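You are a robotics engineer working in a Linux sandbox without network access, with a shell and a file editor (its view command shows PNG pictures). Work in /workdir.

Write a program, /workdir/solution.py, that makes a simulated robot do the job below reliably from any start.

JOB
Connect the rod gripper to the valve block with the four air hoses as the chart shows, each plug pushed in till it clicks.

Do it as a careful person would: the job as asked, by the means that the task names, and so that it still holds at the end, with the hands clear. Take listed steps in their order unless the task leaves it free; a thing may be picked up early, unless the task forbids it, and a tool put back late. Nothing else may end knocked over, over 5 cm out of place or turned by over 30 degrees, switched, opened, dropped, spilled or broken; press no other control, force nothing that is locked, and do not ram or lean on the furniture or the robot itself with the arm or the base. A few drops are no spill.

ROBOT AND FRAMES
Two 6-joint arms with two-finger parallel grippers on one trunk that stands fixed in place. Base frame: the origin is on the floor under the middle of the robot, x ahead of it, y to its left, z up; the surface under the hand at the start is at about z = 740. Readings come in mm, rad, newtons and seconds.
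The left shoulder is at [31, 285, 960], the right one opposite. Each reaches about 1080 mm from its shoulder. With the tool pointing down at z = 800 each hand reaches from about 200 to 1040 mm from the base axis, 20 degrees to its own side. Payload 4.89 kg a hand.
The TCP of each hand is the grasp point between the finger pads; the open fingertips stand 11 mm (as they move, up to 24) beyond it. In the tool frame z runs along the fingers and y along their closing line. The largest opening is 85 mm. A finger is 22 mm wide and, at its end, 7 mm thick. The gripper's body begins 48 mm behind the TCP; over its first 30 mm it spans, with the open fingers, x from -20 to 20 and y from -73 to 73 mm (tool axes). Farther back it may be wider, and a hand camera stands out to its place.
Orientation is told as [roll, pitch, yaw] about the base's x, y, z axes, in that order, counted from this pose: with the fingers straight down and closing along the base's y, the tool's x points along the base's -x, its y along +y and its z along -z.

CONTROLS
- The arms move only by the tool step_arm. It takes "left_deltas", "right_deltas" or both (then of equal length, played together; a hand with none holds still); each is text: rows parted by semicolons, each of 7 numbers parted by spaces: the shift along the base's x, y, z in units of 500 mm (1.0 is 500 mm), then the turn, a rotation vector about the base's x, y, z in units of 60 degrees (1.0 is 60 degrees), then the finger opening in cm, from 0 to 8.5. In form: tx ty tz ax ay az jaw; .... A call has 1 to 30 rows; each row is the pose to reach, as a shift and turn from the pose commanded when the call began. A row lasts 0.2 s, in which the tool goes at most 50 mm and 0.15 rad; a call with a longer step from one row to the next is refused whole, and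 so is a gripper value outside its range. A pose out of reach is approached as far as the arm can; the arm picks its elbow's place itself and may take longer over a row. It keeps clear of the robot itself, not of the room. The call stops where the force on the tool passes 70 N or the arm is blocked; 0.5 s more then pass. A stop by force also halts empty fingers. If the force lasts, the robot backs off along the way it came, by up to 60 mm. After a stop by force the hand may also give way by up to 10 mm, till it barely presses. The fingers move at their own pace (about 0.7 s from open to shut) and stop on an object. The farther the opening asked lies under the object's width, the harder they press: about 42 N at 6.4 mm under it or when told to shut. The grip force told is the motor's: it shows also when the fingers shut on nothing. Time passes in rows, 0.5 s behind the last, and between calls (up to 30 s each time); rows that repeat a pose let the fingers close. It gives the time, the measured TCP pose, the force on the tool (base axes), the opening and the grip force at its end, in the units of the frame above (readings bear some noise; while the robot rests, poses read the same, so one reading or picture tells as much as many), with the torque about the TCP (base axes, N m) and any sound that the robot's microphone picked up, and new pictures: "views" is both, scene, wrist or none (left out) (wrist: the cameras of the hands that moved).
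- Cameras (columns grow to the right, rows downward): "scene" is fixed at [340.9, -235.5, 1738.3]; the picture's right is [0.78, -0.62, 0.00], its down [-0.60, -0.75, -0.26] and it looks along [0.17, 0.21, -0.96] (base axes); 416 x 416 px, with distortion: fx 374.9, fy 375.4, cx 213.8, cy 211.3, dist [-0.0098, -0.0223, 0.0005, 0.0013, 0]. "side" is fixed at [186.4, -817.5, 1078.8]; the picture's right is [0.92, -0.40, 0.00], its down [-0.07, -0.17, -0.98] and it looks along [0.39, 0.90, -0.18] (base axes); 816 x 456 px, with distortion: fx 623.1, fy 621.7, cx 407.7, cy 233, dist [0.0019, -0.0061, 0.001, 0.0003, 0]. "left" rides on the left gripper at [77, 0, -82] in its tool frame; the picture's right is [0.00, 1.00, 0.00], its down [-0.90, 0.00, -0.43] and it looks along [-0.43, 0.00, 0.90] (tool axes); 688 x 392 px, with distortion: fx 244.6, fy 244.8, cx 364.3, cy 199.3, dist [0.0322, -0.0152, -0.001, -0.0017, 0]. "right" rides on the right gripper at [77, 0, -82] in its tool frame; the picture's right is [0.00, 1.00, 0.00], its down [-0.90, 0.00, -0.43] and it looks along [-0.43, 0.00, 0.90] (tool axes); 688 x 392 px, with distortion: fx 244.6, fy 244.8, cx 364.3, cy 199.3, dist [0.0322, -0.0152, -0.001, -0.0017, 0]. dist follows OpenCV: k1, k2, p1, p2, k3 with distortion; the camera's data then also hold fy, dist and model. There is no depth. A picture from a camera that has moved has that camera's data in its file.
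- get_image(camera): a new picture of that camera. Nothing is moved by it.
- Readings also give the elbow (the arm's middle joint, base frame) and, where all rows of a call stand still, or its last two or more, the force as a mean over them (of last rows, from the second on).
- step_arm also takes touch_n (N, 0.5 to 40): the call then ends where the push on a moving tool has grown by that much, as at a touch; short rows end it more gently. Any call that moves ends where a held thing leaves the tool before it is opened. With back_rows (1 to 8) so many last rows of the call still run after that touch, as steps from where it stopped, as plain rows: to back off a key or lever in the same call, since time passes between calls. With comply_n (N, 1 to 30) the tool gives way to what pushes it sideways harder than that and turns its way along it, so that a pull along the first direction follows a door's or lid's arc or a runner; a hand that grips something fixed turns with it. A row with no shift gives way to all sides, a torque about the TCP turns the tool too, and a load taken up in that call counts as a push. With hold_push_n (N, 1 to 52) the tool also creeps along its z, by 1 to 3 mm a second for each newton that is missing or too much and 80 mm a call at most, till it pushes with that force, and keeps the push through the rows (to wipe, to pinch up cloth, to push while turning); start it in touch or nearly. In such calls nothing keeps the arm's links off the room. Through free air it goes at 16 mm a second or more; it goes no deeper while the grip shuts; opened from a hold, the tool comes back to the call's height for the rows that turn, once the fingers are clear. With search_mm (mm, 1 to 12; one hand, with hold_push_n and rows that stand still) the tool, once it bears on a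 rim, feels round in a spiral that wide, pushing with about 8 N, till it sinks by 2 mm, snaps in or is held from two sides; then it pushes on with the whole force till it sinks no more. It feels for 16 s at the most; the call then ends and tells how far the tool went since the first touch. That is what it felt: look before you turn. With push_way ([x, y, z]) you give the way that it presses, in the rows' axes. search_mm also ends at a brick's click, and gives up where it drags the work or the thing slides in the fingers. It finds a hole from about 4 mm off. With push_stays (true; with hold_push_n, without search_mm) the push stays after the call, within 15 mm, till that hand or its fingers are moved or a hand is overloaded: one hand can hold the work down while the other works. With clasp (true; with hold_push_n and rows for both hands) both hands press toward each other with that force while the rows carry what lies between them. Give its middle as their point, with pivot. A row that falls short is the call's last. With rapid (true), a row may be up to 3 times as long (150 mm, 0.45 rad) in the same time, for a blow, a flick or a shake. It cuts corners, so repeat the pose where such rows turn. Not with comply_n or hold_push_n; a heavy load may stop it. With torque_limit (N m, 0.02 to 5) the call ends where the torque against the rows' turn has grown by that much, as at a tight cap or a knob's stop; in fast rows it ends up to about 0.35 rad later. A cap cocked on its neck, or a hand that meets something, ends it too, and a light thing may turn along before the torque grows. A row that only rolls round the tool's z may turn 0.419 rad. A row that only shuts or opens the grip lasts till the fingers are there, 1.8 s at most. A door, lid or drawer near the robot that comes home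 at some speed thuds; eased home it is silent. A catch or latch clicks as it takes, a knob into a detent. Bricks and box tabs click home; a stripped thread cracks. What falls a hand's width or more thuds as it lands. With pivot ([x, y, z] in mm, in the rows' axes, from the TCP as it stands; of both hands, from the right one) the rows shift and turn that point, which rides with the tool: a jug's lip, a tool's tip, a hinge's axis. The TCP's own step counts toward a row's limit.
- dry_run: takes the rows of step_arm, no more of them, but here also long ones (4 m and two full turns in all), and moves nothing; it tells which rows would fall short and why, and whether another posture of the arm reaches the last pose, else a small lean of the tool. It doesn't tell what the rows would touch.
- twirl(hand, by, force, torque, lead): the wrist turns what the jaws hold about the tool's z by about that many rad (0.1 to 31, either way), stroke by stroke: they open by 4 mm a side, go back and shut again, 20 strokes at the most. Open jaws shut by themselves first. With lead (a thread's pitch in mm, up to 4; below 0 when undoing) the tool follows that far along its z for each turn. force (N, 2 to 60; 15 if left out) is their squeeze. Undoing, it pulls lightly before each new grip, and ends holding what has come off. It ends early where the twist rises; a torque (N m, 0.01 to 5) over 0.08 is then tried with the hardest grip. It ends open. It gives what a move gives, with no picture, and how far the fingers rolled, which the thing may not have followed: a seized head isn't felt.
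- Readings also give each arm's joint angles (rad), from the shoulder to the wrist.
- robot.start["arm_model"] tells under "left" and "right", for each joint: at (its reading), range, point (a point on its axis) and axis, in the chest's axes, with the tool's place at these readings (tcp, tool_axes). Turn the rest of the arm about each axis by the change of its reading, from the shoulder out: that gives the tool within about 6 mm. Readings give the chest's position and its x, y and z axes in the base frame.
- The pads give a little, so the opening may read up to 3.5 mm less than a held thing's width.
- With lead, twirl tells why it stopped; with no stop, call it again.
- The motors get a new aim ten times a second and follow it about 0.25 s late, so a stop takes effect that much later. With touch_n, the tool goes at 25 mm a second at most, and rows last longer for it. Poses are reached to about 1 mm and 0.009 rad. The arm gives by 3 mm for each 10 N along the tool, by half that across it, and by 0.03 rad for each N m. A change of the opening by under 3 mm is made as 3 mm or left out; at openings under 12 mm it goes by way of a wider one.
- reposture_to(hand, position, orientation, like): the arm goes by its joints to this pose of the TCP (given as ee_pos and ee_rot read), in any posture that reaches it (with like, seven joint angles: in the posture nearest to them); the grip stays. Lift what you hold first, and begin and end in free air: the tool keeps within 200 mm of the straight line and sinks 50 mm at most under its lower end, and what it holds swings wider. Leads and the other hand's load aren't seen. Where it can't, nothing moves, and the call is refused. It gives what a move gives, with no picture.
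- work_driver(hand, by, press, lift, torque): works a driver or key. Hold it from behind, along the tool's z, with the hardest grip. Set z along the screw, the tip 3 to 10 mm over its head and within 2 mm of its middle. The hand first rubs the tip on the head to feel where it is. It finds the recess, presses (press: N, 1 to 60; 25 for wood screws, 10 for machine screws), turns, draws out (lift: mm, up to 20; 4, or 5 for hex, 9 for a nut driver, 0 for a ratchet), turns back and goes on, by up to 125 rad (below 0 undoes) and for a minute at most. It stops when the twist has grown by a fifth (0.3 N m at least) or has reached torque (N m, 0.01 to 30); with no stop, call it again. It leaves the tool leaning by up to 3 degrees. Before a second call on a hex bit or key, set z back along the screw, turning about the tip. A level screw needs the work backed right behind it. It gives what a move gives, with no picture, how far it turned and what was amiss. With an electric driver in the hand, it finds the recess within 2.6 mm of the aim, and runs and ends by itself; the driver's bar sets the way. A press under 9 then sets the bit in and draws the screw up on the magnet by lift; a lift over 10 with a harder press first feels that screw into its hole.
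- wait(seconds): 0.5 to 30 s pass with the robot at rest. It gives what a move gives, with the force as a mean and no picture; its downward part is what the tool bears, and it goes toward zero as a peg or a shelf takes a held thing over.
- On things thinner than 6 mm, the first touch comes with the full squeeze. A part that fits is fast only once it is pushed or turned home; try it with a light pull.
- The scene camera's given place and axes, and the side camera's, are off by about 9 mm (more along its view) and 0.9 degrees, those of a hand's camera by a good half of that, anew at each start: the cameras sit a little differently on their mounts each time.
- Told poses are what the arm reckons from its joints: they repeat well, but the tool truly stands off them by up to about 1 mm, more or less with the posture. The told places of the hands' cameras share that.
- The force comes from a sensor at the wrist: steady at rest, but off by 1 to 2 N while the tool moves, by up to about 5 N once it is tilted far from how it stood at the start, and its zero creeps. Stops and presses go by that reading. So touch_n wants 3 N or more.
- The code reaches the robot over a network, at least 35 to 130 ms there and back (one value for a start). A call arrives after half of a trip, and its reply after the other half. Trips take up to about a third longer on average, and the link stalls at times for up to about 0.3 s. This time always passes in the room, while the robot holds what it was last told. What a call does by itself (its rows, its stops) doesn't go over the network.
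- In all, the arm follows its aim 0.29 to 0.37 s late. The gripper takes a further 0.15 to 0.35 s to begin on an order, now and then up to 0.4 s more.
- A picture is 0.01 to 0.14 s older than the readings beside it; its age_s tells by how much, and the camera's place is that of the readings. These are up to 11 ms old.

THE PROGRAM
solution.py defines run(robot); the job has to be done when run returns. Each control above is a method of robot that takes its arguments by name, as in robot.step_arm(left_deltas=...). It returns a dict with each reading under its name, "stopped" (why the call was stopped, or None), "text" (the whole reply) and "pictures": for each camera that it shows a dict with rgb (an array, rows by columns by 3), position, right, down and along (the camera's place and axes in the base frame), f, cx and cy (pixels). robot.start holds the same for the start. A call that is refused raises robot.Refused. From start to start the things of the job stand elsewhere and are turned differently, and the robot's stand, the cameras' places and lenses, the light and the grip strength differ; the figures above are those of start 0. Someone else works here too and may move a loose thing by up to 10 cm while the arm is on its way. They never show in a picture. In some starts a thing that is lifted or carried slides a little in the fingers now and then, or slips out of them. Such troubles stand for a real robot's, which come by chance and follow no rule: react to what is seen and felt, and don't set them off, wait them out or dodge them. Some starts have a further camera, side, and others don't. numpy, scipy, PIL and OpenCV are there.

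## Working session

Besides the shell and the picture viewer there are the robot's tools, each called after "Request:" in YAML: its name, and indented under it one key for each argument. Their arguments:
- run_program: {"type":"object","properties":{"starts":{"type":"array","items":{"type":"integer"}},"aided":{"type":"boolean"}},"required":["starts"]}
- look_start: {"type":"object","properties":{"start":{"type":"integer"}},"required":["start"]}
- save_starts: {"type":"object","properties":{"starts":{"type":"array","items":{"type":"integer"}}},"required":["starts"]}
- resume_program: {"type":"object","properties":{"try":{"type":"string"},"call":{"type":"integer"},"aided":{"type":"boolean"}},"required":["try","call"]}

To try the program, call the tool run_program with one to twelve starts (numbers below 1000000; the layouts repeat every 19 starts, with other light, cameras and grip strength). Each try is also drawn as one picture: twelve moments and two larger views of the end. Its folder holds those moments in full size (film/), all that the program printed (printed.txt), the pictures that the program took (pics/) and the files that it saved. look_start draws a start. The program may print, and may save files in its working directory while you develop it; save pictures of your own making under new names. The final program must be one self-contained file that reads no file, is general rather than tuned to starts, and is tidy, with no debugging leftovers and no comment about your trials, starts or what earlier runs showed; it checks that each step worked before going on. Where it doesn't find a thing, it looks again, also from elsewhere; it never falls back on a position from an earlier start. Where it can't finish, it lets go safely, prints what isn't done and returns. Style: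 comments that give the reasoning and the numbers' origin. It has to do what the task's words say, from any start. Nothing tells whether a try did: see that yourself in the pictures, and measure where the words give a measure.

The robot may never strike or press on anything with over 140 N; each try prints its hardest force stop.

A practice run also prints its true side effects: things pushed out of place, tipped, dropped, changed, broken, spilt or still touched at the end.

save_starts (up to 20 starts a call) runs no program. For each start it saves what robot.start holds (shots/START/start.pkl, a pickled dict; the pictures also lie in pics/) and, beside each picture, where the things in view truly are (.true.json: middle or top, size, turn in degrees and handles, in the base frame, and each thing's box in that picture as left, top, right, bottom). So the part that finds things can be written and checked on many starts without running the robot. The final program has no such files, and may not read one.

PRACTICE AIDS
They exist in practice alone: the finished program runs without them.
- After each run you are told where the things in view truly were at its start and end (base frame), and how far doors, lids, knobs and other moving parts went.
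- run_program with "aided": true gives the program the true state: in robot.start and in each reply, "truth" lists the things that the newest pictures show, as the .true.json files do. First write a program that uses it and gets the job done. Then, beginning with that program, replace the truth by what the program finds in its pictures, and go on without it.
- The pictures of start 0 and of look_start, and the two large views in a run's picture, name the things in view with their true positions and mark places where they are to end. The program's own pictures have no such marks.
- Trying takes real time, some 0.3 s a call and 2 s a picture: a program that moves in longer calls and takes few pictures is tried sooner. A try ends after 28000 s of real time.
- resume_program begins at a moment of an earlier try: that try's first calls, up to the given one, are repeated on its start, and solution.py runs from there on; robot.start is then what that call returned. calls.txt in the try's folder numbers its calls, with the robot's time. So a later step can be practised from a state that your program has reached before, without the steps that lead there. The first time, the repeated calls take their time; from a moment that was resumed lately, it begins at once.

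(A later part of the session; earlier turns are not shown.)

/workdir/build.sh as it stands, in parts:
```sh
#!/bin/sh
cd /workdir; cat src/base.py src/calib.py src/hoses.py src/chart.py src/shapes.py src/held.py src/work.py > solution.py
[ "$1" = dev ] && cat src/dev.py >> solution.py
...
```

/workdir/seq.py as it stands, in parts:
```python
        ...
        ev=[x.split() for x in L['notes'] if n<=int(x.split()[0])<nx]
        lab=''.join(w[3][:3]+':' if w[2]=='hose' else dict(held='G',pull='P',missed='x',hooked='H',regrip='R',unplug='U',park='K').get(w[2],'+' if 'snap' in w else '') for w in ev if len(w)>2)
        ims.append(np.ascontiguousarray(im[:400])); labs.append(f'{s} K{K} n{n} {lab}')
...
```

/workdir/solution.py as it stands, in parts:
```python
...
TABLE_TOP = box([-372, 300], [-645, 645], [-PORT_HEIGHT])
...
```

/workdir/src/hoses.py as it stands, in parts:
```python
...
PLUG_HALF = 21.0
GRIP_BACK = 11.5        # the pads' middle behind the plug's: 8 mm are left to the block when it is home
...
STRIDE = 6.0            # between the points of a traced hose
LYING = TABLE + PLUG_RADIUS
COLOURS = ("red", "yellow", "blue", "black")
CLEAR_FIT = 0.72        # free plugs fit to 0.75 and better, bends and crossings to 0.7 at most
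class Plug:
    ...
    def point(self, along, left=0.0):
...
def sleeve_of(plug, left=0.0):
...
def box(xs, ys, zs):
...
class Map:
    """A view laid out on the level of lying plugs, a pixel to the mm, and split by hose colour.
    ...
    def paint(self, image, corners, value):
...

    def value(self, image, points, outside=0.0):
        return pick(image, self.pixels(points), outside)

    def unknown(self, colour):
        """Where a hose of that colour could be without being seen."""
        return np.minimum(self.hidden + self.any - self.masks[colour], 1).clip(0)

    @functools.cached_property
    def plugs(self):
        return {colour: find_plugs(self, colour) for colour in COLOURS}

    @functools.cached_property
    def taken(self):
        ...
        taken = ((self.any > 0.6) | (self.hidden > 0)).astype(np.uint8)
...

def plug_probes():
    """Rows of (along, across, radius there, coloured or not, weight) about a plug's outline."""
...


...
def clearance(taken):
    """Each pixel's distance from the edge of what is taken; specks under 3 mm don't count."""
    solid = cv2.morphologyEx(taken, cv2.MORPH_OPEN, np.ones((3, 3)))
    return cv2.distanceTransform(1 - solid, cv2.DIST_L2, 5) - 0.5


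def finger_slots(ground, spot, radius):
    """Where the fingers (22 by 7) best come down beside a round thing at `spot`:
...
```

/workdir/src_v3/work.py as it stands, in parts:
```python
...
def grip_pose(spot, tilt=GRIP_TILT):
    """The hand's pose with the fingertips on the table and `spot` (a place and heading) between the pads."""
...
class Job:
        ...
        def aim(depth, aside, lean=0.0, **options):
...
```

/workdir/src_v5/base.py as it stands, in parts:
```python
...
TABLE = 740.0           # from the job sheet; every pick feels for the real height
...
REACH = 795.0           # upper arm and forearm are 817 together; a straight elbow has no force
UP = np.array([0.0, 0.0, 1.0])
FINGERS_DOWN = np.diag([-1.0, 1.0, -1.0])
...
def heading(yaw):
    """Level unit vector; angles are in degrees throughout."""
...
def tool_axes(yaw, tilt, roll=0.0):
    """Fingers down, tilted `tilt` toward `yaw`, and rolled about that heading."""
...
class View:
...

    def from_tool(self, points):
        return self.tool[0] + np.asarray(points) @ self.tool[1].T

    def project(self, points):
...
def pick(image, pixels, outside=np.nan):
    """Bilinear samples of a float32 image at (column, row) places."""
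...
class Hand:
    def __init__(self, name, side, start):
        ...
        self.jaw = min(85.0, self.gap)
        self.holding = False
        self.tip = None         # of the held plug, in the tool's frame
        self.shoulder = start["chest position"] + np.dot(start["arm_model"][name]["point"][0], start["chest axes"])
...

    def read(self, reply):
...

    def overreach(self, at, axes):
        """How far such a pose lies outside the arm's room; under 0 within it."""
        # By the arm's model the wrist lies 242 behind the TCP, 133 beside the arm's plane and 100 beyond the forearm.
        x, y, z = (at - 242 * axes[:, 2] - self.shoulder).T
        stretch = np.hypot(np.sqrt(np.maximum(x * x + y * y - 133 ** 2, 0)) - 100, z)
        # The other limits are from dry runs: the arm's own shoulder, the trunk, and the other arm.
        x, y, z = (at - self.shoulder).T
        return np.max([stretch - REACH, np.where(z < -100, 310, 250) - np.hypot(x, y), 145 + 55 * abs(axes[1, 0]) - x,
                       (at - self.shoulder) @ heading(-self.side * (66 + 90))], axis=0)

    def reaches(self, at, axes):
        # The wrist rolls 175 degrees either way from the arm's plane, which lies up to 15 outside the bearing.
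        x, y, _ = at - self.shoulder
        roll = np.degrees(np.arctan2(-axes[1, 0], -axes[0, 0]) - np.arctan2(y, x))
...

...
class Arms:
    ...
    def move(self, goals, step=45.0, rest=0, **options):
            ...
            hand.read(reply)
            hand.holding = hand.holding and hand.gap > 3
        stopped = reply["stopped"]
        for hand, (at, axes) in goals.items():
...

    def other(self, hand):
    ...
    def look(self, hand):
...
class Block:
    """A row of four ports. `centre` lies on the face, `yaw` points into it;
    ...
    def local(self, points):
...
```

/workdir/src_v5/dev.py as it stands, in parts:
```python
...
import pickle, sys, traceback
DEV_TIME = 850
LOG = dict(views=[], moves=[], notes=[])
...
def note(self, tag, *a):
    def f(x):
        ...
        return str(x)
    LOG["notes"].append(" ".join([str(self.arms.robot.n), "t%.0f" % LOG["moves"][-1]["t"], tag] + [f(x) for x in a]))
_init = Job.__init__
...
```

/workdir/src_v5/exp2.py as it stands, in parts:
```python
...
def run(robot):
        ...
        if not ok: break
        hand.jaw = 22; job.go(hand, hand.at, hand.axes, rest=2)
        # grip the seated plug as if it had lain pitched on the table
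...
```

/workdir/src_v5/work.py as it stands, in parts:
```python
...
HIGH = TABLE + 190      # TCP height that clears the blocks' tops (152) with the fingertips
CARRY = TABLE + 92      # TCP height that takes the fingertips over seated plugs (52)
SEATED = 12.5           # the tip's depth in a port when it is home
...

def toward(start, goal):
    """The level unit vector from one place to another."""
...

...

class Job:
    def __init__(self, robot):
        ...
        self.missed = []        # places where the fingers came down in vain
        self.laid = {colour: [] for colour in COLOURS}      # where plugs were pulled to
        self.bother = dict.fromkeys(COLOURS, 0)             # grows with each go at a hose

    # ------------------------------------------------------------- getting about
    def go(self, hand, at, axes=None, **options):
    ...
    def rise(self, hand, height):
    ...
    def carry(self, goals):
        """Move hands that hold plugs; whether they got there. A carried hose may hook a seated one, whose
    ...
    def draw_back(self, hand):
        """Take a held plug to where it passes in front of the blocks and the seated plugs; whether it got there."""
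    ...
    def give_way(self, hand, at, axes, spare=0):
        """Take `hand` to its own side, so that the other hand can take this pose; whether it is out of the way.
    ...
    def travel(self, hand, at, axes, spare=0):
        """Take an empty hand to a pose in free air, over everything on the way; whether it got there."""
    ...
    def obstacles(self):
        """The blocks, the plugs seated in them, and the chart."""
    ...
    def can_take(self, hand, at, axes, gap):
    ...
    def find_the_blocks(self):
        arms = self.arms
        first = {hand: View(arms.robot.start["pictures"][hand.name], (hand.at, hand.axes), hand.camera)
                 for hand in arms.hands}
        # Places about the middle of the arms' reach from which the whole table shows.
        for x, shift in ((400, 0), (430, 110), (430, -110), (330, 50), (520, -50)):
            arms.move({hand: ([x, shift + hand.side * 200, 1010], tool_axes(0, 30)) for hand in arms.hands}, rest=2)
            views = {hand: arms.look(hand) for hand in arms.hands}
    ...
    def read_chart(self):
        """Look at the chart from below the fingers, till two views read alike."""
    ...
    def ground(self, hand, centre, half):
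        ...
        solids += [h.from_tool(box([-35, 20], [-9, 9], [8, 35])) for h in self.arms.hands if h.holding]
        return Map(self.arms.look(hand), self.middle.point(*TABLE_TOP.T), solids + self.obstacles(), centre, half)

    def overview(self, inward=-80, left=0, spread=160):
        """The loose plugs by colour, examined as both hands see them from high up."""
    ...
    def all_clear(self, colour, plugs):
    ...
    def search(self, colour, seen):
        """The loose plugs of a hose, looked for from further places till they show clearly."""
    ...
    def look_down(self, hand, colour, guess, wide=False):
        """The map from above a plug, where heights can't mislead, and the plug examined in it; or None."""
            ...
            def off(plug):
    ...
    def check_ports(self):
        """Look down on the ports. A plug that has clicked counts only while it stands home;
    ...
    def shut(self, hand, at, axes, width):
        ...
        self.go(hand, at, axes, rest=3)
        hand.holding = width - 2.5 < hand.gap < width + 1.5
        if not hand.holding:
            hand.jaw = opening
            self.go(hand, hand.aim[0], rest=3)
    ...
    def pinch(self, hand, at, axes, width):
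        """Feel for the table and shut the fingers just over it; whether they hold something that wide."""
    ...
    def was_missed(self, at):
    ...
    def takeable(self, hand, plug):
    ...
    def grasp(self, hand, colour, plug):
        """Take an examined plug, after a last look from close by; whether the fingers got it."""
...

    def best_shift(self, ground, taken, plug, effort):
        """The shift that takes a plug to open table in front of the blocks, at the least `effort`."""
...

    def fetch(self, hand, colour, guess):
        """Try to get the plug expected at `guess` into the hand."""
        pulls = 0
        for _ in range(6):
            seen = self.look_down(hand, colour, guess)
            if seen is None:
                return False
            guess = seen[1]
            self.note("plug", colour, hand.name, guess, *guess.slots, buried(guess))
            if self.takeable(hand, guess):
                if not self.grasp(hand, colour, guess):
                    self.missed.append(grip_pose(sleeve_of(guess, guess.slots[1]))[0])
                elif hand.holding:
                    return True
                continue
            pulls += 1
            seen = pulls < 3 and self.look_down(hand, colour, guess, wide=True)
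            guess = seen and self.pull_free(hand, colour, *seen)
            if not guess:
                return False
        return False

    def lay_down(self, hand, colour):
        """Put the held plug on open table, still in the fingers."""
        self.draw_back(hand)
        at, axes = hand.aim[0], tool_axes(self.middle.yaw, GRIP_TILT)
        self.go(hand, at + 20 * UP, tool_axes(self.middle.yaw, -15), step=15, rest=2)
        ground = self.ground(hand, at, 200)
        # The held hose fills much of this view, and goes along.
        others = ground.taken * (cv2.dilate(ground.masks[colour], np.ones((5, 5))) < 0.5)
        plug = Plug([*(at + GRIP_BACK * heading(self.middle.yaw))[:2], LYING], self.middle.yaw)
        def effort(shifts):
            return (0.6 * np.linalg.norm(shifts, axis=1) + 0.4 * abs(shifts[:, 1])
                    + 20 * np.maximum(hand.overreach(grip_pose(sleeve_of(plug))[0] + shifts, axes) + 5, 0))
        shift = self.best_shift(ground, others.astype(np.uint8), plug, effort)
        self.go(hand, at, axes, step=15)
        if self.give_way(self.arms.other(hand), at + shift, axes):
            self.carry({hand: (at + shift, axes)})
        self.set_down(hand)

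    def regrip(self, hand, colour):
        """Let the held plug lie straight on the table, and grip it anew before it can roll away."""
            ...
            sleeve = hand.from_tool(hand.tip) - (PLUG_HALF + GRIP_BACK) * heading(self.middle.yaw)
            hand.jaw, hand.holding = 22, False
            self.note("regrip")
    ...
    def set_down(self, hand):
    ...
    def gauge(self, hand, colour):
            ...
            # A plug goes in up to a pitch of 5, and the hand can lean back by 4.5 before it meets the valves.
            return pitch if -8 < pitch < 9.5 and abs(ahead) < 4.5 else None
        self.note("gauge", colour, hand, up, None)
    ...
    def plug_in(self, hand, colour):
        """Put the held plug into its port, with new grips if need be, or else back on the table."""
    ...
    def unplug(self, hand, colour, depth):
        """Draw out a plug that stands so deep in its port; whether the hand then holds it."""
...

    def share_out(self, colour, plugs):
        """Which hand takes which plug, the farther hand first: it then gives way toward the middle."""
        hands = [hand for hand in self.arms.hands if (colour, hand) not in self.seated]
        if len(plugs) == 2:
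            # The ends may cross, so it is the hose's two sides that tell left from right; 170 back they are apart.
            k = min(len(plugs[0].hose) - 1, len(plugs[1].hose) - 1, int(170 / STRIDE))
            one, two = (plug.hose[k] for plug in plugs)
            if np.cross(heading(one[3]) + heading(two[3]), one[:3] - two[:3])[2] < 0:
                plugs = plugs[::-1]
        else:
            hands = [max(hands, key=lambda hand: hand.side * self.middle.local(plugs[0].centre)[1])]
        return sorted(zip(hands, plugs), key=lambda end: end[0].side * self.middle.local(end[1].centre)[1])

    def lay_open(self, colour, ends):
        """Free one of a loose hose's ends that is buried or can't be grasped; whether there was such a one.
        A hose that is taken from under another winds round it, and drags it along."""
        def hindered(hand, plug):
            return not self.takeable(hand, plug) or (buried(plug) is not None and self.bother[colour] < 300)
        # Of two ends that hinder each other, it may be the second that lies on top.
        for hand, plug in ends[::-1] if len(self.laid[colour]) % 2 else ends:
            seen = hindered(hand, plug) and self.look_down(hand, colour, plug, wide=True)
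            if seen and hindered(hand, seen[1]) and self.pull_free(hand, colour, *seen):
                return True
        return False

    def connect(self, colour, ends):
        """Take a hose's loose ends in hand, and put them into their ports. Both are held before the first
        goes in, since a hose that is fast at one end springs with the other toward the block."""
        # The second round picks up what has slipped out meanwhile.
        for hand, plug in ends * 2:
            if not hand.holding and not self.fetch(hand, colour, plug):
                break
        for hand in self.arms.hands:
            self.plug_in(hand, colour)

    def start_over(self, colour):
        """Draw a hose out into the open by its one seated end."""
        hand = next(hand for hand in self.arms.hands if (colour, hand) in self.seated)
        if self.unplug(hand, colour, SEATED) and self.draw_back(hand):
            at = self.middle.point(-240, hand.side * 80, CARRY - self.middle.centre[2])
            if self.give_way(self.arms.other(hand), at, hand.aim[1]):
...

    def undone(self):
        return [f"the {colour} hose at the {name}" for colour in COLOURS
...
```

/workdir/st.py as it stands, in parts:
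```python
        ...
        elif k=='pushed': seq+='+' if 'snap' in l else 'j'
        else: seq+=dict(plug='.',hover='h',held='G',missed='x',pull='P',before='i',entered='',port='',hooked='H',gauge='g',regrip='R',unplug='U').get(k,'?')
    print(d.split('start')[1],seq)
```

```bash
cd /workdir && python3 - <<'E'
def sub(path, pairs):
    s=open(path).read()
    for a,b in pairs:
        assert s.count(a)==1,(path,a[:60],s.count(a))
        s=s.replace(a,b)
    open(path,'w').write(s)
def between(path,a,b,new):
    s=open(path).read(); i=s.index(a); j=s.index(b,i)
    open(path,'w').write(s[:i]+new+s[j:])

sub('src/base.py',[
("        self.holding = False\n",""),
("            hand.holding = hand.holding and hand.gap > 3\n",""),
("""    def from_tool(self, points):
        return self.at + np.asarray(points) @ self.axes.T
""","""    @property
    def holding(self):
        return self.jaw == 0 and self.gap > 3

    def from_tool(self, points):
        return self.at + np.asarray(points) @ self.axes.T
"""),
])
between('src/base.py','    def overreach','    def reaches','''    def overreach(self, at, axes):
        """How far such poses lie outside the arm's room; under 0 within it."""
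        # By the arm's model the wrist lies 242 behind the TCP, 133 beside the arm's plane and 100 beyond the forearm.
        tool = np.asarray(at) - self.shoulder
        wrist = tool - 242 * axes[:, 2]
        tool_out, wrist_out = (np.linalg.norm(place[..., :2], axis=-1) for place in (tool, wrist))
        stretch = np.hypot(np.sqrt(np.maximum(wrist_out ** 2 - 133 ** 2, 0)) - 100, wrist[..., 2])
        # The other limits are from dry runs: the arm's own shoulder, the trunk, and the other arm.
        return np.max([stretch - REACH, np.where(tool[..., 2] < -100, 310, 250) - tool_out, 235 - wrist_out,
                       145 + 55 * abs(axes[1, 0]) - tool[..., 0],
                       tool @ heading(-self.side * (66 + 90)), wrist @ heading(-self.side * (72 + 90))], axis=0)

''')
between('src/hoses.py','    @functools.cached_property\n    def taken','def plug_probes','''    def taken(self, colours=COLOURS):
        """Where these hoses lie, with their plugs' metal ends, which no colour shows."""
        taken = (sum(self.masks[colour] for colour in colours) > 0.6).astype(np.float32)
        for plug in itertools.chain(*(self.plugs[colour] for colour in colours)):
            if plug.score > CLEAR_FIT:
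                for reach, half in ((9, 6.5), (PLUG_HALF, 3)):
                    self.paint(taken, plug.point(*box([0, reach], [-half, half], [0]).T[:2]), 1)
        return taken

    @functools.cached_property
    def free(self):
        return clearance(self.taken() + self.hidden)


''')
sub('src/hoses.py',[("    solid = cv2.morphologyEx(taken, cv2.MORPH_OPEN, np.ones((3, 3)))","    solid = cv2.morphologyEx((taken > 0.5).astype(np.uint8), cv2.MORPH_OPEN, np.ones((3, 3)))")])

W='src/work.py'
between(W,'def toward','class Job','''def tangled(plugs):
    """Whether an examined hose lies under another or across itself. Lifted by both ends it would drag
    the other along, or carry its own second plug on its back."""
    return any(plug.covers for plug in plugs) or (len(plugs) == 2 and leftmost(plugs, 0) is not leftmost(plugs, 170))


def leftmost(plugs, length):
    """Of a hose's two examined plugs the one whose hose lies on the left, so far behind them."""
    k = min(len(plugs[0].hose) - 1, len(plugs[1].hose) - 1, int(length / STRIDE))
    one, two = (plug.hose[k] for plug in plugs)
    return plugs[int(np.cross(heading(one[3]) + heading(two[3]), one[:3] - two[:3])[2] < 0)]


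def lay_path(yaw, side, short):
    """The hand's poses that lay a hanging hose down as an open U, with its far plug at the origin; and that
    plug. The held end becomes the U's left (`side` 1) or right leg, and is held `short` behind its plug's grip."""
    # As (ahead, outward, height, tilt): the hose hangs 475 long and 60 behind the hand. Its far plug
    # touches down, is tipped over by a pull back, and stays within 10 mm while the hand opens the U.
    steps = np.array([(76, 28, 555, 35), (76, 28, 470, 35), (-50, 56, 350, 20), (-64, 108, 180, 7), (45, 205, 92, 7)], float)
    steps[:, 1:3] *= 1 - short / 520
    steps[3:, 0] -= [short / 2, short]
    frame = Plug([0, 0, TABLE], yaw)
    return ([(frame.point(ahead, side * outward) + height * UP, tool_axes(yaw, tilt))
             for ahead, outward, height, tilt in steps], Plug([0, 0, LYING], yaw - side * 42))


''')
sub(W,[("""        self.laid = {colour: [] for colour in COLOURS}      # where plugs were pulled to
        self.bother = dict.fromkeys(COLOURS, 0)             # grows with each go at a hose
""","""        self.maps = []          # since the last overview
        self.laid = {colour: [] for colour in COLOURS}      # where hoses were laid out
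        self.goes = dict.fromkeys(COLOURS, 0)
"""),
("""        return Map(self.arms.look(hand), self.middle.point(*TABLE_TOP.T), solids + self.obstacles(), centre, half)
""","""        self.maps.append(Map(self.arms.look(hand), self.middle.point(*TABLE_TOP.T), solids + self.obstacles(), centre, half))
        return self.maps[-1]

    def room(self, colour):
        \"\"\"A function that tells how far places are from all but that hose, by the newest maps that show them.\"\"\"
        near, right = self.middle.point(*TABLE_TOP[0])[:2].round()
        grid = np.stack(np.broadcast_arrays(near + np.arange(480)[:, None], right + np.arange(1290), LYING), -1)
        taken = np.ones(grid.shape[:2], np.float32)
        for ground in self.maps:
            others = ground.taken([other for other in COLOURS if other != colour])
            taken = np.where(ground.value(ground.hidden, grid, 1) < 0.5, ground.value(others, grid), taken)
        room = clearance(taken)
        return lambda points: pick(room, (points - grid[0, 0])[..., 1::-1], 0)
"""),
("""        arms = self.arms
        for hand in arms.hands:
            self.rise(hand, HIGH)
            hand.jaw = 85
""","""        arms = self.arms
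        self.maps = self.maps[-2:]
        for hand in arms.hands:
            self.rise(hand, HIGH)
            hand.jaw = 85
"""),
("""        hand.holding = width - 2.5 < hand.gap < width + 1.5
        if not hand.holding:
""","""        if not width - 2.5 < hand.gap < width + 1.5:
"""),
("hand.jaw, hand.holding = 22, False","hand.jaw = 22"),
])
between(W,'    def best_shift','    def regrip','''    def fetch(self, hand, colour, guess):
        """Try to get the plug expected at `guess` into the hand."""
        for _ in range(3):
            seen = None if hand.holding else self.look_down(hand, colour, guess)
            if seen is None:
                break
            guess = seen[1]
            self.note("plug", colour, hand.name, guess, *guess.slots)
            if not self.takeable(hand, guess):
                break
            if not self.grasp(hand, colour, guess):
                self.missed.append(grip_pose(sleeve_of(guess, guess.slots[1]))[0])
        return hand.holding

    def best_hold(self, colour, ground, plug):
        """Where to pinch the hose behind a plug: as near to it as the fingers have room, and best behind what
        lies on it. Returns (how far behind the plug's grip, the hand that reaches it, its pose and opening) or None."""
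        hose, holds = plug.hose, []
        cover = max((length for _, length in plug.covers), default=-99)
        for k in range(2, len(hose) - 2):
            spot = Plug(hose[k, :3], hose[k - 2:k + 3, 3].mean())
            play, left, opening = finger_slots(ground, spot, 3)
            at, axes = grip_pose(Plug(spot.point(0, left), spot.yaw))
            along = np.linspace(-9, 9, 7)[:, None]
            alone = (ground.value(ground.masks[colour], spot.point(along, [0])).min()
                     - ground.value(ground.any, spot.point(along, [-6, 6])).mean())
            cost = (k + 12 * max(2 - play, 0) + 60 * max(0.9 - alone, 0) + 50 * self.was_missed(at)
                    + 15 * (k * STRIDE < cover + 15))
            holds += [(cost + hand.overreach(at, axes) / 100, k * STRIDE + PLUG_HALF - GRIP_BACK, hand, at, axes, opening)
                      for hand in self.arms.hands]
        return next((hold[1:] for hold in sorted(holds, key=lambda hold: hold[0]) if self.can_take(*hold[2:])), None)

    def let_go(self, hand, back=0):
        hand.jaw = hand.gap + 11
        self.go(hand, hand.at, rest=3)
        self.go(hand, hand.at + 45 * UP - back * heading(self.middle.yaw), step=15)

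    def spots(self):
        """Level places on the table between the robot and the chart, as shifts from the origin."""
        return self.middle.point(*box(np.arange(-270, 11, 7), np.arange(-480, 481, 7), [0]).T) * [1, 1, 0]

    def astray(self, points):
        """How far a low hand would be too near the blocks, or a plug too near the table's edge, at these places."""
        inward, left, _ = np.moveaxis(self.middle.local(points), -1, 0)
        return np.max([np.minimum(inward + 75, 310 - abs(left)), inward - 40, -270 - inward, abs(left) - 530, 0 * left], axis=0)

    def plan_lay(self, hand, colour, side, short=0):
        """Where to lay a hose out (see lay_path): (the cost, the hand's poses, the far plug)."""
        room, spots, plans = self.room(colour), self.spots(), []
        taker = self.arms.right if side > 0 else self.arms.left
        for yaw in self.middle.yaw + side * np.arange(-20, 61, 20):
            poses, far = lay_path(yaw, side, short)
            def least(points):
                return room(points[:, None] + spots).min(0)
            # The fingers need 20 beside the far plug, which may land 30 off; it tilts if its hose lies on another.
            beside = least(far.point([15, -10, -30]))
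            cost = 3 * np.maximum(50 - beside, 0) + 8 * np.maximum(28 - beside, 0)
            cost += 1.5 * np.maximum(20 - least(far.point([-55, -80, -105])), 0)
            grip, grip_axes = grip_pose(sleeve_of(far))
            cost += (1 if short else 5) * np.maximum(taker.overreach(grip + spots, grip_axes) + 25, 0)
            cost += 20 * sum(np.maximum(hand.overreach(at + spots, axes) + 5, 0) for at, axes in poses)
            # The held plug ends up there, and the loop between the two may hang a little over the table's edge.
            held = Plug(poses[-1][0] * [1, 1, 0] + far.centre + (short + GRIP_BACK) * heading(yaw), yaw)
            loop = self.middle.local((held.point(-250) + far.point(-250)) / 2 + spots)
            cost += 10 * (self.astray(far.centre + spots) + self.astray(held.centre + spots))
            cost += np.maximum(-380 - loop[:, 0], 0) + np.maximum(abs(loop[:, 1]) - 620, 0)
            if short:
                cost += 3 * np.maximum(35 - least(held.point([15, -10, -30, -short])), 0)
            # A place that was tried before is no remedy.
            cost += sum(3 * np.maximum(50 - np.linalg.norm(spots - spot, axis=1), 0) for spot in self.laid[colour][-3:])
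            cost += 0.08 * abs(self.middle.local(spots)[:, 1]) + 0.3 * abs(yaw - self.middle.yaw - side * 20)
            spot = spots[cost.argmin()]
            plans.append((cost.min(), [(at + spot, axes) for at, axes in poses], Plug(far.centre + spot, far.yaw)))
        return min(plans, key=lambda plan: plan[0])

    def hoist(self, hand, short):
        """Lift a hose by one end till it hangs free; whether it does. Thus it slips out from under the others."""
        if not self.draw_back(hand):
            return False
        (x, y, _), axes = hand.aim
        top = TABLE + 570 - short
        lower = [z for z in np.arange(TABLE + CARRY - 700, top - 100, 20) if hand.overreach([x, y, z], axes) < 0]
        # With the plug turned upward, a second one that rides on the hose falls off. The arm can take
        # that pose from 545 to 620 ahead, up to 220 over the middle.
        above = [np.clip(x, 545, 620), hand.side * max(hand.side * y, -220), top], tool_axes(self.middle.yaw, 35 if short else 70)
        return all(hand.holding and self.carry({hand: pose}) for pose in (([x, y, max(lower, default=CARRY)], axes), above))

    def lay_out(self, hand, colour, side, short=0):
        """Hoist the held hose and lay it on open table, with the held end still in the hand; its far plug, or None."""
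        cost, poses, far = self.plan_lay(hand, colour, side, short)
        self.laid[colour].append(far.centre * [1, 1, 0])
        self.note("lay", colour, hand.name, side, short, cost, far)
        inmost = min([hand.aim[0]] + [at for at, _ in poses], key=lambda at: hand.side * at[1])
        # 70 more than for a hand, since the hose swings out.
        if not (self.give_way(self.arms.other(hand), inmost - [0, hand.side * 70, 0], FINGERS_DOWN) and self.hoist(hand, short)):
            return None
        for k, pose in enumerate(poses):
            if hand.holding:
                self.go(hand, *pose, step=16, rest=0 if k else 5)
        self.note("laid", colour, far)
        return far if hand.holding else None

    def open_up(self, colour, ends):
        """Pinch a hose neither of whose plugs can be grasped, and lay it out in the open."""
        for hand, plug in ends:
            seen = self.look_down(hand, colour, plug, wide=True)
            hold = seen and self.best_hold(colour, *seen)
            if hold:
                short, puller, at, axes, puller.jaw = hold
                self.note("pull", colour, puller.name, seen[1], round((short - 9.5) / STRIDE), puller.jaw, np.zeros(3))
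                self.missed.append(at)
                if self.travel(puller, at + 30 * UP, axes) and self.pinch(puller, at, axes, 6):
                    if self.lay_out(puller, colour, hand.side, short):
                        self.set_down(puller)
                        self.let_go(puller)
                    return

    def lay_down(self, hand, colour):
        """Put the held plug on open table close by, still in the fingers."""
        self.draw_back(hand)
        room, spots, plug = self.room(colour), self.spots(), Plug([0, 0, LYING], self.middle.yaw)
        at, axes = grip_pose(sleeve_of(plug))
        way = (at + spots - hand.aim[0])[:, :2]
        cost = (8 * np.maximum(30 - room(plug.point([15, -5, -25])[:, None] + spots).min(0), 0)
                + 2 * np.maximum(15 - room(plug.point([-45, -65, -85])[:, None] + spots).min(0), 0)
                + 0.6 * np.linalg.norm(way, axis=1) + 0.4 * abs(way[:, 1])
                + 10 * self.astray(plug.centre + spots) + 20 * np.maximum(hand.overreach(at + spots, axes) + 5, 0))
        at = [*(at + spots[cost.argmin()])[:2], CARRY]
        if self.give_way(self.arms.other(hand), at, axes):
            self.carry({hand: (at, axes)})
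        self.set_down(hand)

''')
between(W,'    def share_out','    def undone','''    def share_out(self, colour, plugs):
        """Which hand takes which plug, the farther hand first: it then gives way toward the middle."""
        hands = [hand for hand in self.arms.hands if (colour, hand) not in self.seated]
        if len(plugs) == 1:
            return [(max(hands, key=lambda hand: hand.side * self.middle.local(plugs[0].centre)[1]), plugs[0])]
        # The ends may cross, so it is the hose's two sides that tell left from right; 170 back they are apart.
        ends = zip(hands, plugs if leftmost(plugs, 170) is plugs[0] else plugs[::-1])
        return sorted(ends, key=lambda end: end[0].side * self.middle.local(end[1].centre)[1])

    def hoisting(self, colour, hand, plug):
        """How much trouble it promises to hoist a hose by this end."""
        return self.plan_lay(hand, colour, hand.side)[0] + 200 * (not self.takeable(hand, plug))

    def get_hold(self, colour, plugs):
        """Take both ends of a hose that lies free, or else the one that is best for hoisting it."""
        ends = self.share_out(colour, plugs) if plugs else []
        fast = [hand for hand in self.arms.hands if (colour, hand) in self.seated]
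        if fast:
            # Where the loose end keeps failing, the hose is drawn out by its seated one.
            if not (ends and not tangled(plugs) and self.goes[colour] % 3 and self.fetch(ends[0][0], colour, ends[0][1])):
                self.unplug(fast[0], colour, SEATED)
            return
        if tangled(plugs):
            ends.sort(key=lambda end: self.hoisting(colour, *end))
        # The first end comes up again, in case it has slipped out or come free meanwhile.
        for hand, plug in ends + ends[:1]:
            if self.fetch(hand, colour, plug) and tangled(plugs):
                break
        if not self.holders():
            self.open_up(colour, ends if self.goes[colour] % 2 else ends[::-1])

    def holders(self):
        return [hand for hand in self.arms.hands if hand.holding]

    def connect(self, colour):
        """Put a hose that is held into its ports. Both ends are in hand before the first goes in,
        since a hose that is fast at one end springs with the other toward the block."""
        for _ in range(3):
            holders = self.holders()
            if 0 < len(holders) < self.loose(colour):
                far = self.lay_out(holders[0], colour, holders[0].side)
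                if far is None:
                    break
                self.fetch(self.arms.other(holders[0]), colour, far)
            # The hoisted end goes first, as it may need a new grip.
            for hand in sorted(self.holders(), key=lambda hand: hand not in holders):
                if len(self.holders()) == self.loose(colour):
                    self.plug_in(hand, colour)
        for hand in self.holders():
            self.lay_down(hand, colour)
            self.let_go(hand)

    def loose(self, colour):
        return sum((colour, hand) not in self.seated for hand in self.arms.hands)

    def delay(self, colour, plugs):
        """The lower, the sooner a hose's turn: a half-done one first, then those in front of the ports,
        before seated ones hang over them, but none before a loose one that lies on it."""
        delay = 90 * self.goes[colour] - 400 * (self.loose(colour) == 1)
        if not self.all_clear(colour, plugs):
            return delay + 450
        ends = self.share_out(colour, plugs)
        if len(ends) == 2 and (tangled(plugs) or not all(self.takeable(*end) for end in ends)):
            delay += min(250, *(self.hoisting(colour, *end) for end in ends))
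        under = any(self.loose(other) == 2 for plug in plugs for other, _ in plug.covers)
        return delay + 300 * under + abs(np.mean([self.middle.local(plug.centre)[1] for plug in plugs]))

    def work(self):
        self.find_the_blocks()
        self.read_chart()
        for _ in range(30):
            found = self.overview()
            delays = {colour: self.delay(colour, plugs) for colour, plugs in found.items()}
            colour = min(delays, key=delays.get)
            plugs = self.search(colour, found[colour])
            self.note("hose", colour, *plugs, tangled(plugs), {c[:3]: round(d) for c, d in delays.items()})
            doubtful = not self.all_clear(colour, plugs)
            self.goes[colour] += 1
            self.get_hold(colour, plugs)
            self.connect(colour)
            # A plug that comes out of its port pops, and one that isn't on the table may stick in it.
            if doubtful or "pop" in self.arms.heard or not self.undone():
                self.check_ports()
            if not self.undone():
                return

''')
sub(W,[("""                    if self.lay_out(puller, colour, hand.side, short):
                        self.set_down(puller)
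                        self.let_go(puller)
                    return
""","""                    if self.lay_out(puller, colour, hand.side, short):
                        self.set_down(puller)
                    elif puller.holding:
                        self.lay_down(puller, colour)
                    self.let_go(puller)
                    return
"""),
("np.arange(TABLE + CARRY - 700, top - 100, 20)","np.arange(CARRY, top - 100, 20)"),
("""            return pitch if -8 < pitch < 9.5 and abs(ahead) < 4.5 else None""","""            return pitch if -8 < pitch < 9.5 and abs(ahead) < 4.5 else None"""),
])
E
python3 - <<'E'
s=open('/workdir/src/dev.py').read()
s=s.replace("""    LOG["notes"].append(" ".join([str(self.arms.robot.n)""","""    if tag == "laid":
        T = [t for t in self.arms.robot.get_image(camera="scene").get("truth") or [] if "plug" in t["name"] and a[0] in t["name"]]
        side = self._side; fr = Block(a[1].centre, a[1].yaw + side * 42)
        a = list(a) + [np.array(fr.local(np.array(t["centre"])) * [1, side, 1]).round() for t in T]
    if tag == "lay": self._side = a[2]
    LOG["notes"].append(" ".join([str(self.arms.robot.n)""").replace("DEV_TIME = 850","DEV_TIME = 800")
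open('/workdir/src/dev.py','w').write(s)
E
cd /workdir; sed -i "s/unplug='U')/unplug='U',lay='L',laid='')/" st.py; sed -i "s/park='K'/lay='L'/" seq.py; ./build.sh dev; python3 -m pyflakes solution.py; grep -n "holding *=" src/*.py | head
```

```text
src/dev.py:27:                             truth=r.get("truth"), holding=hand.holding, other=(o.at, o.axes, o.gap, o.holding),
python3.13: No module named pyflakes
```

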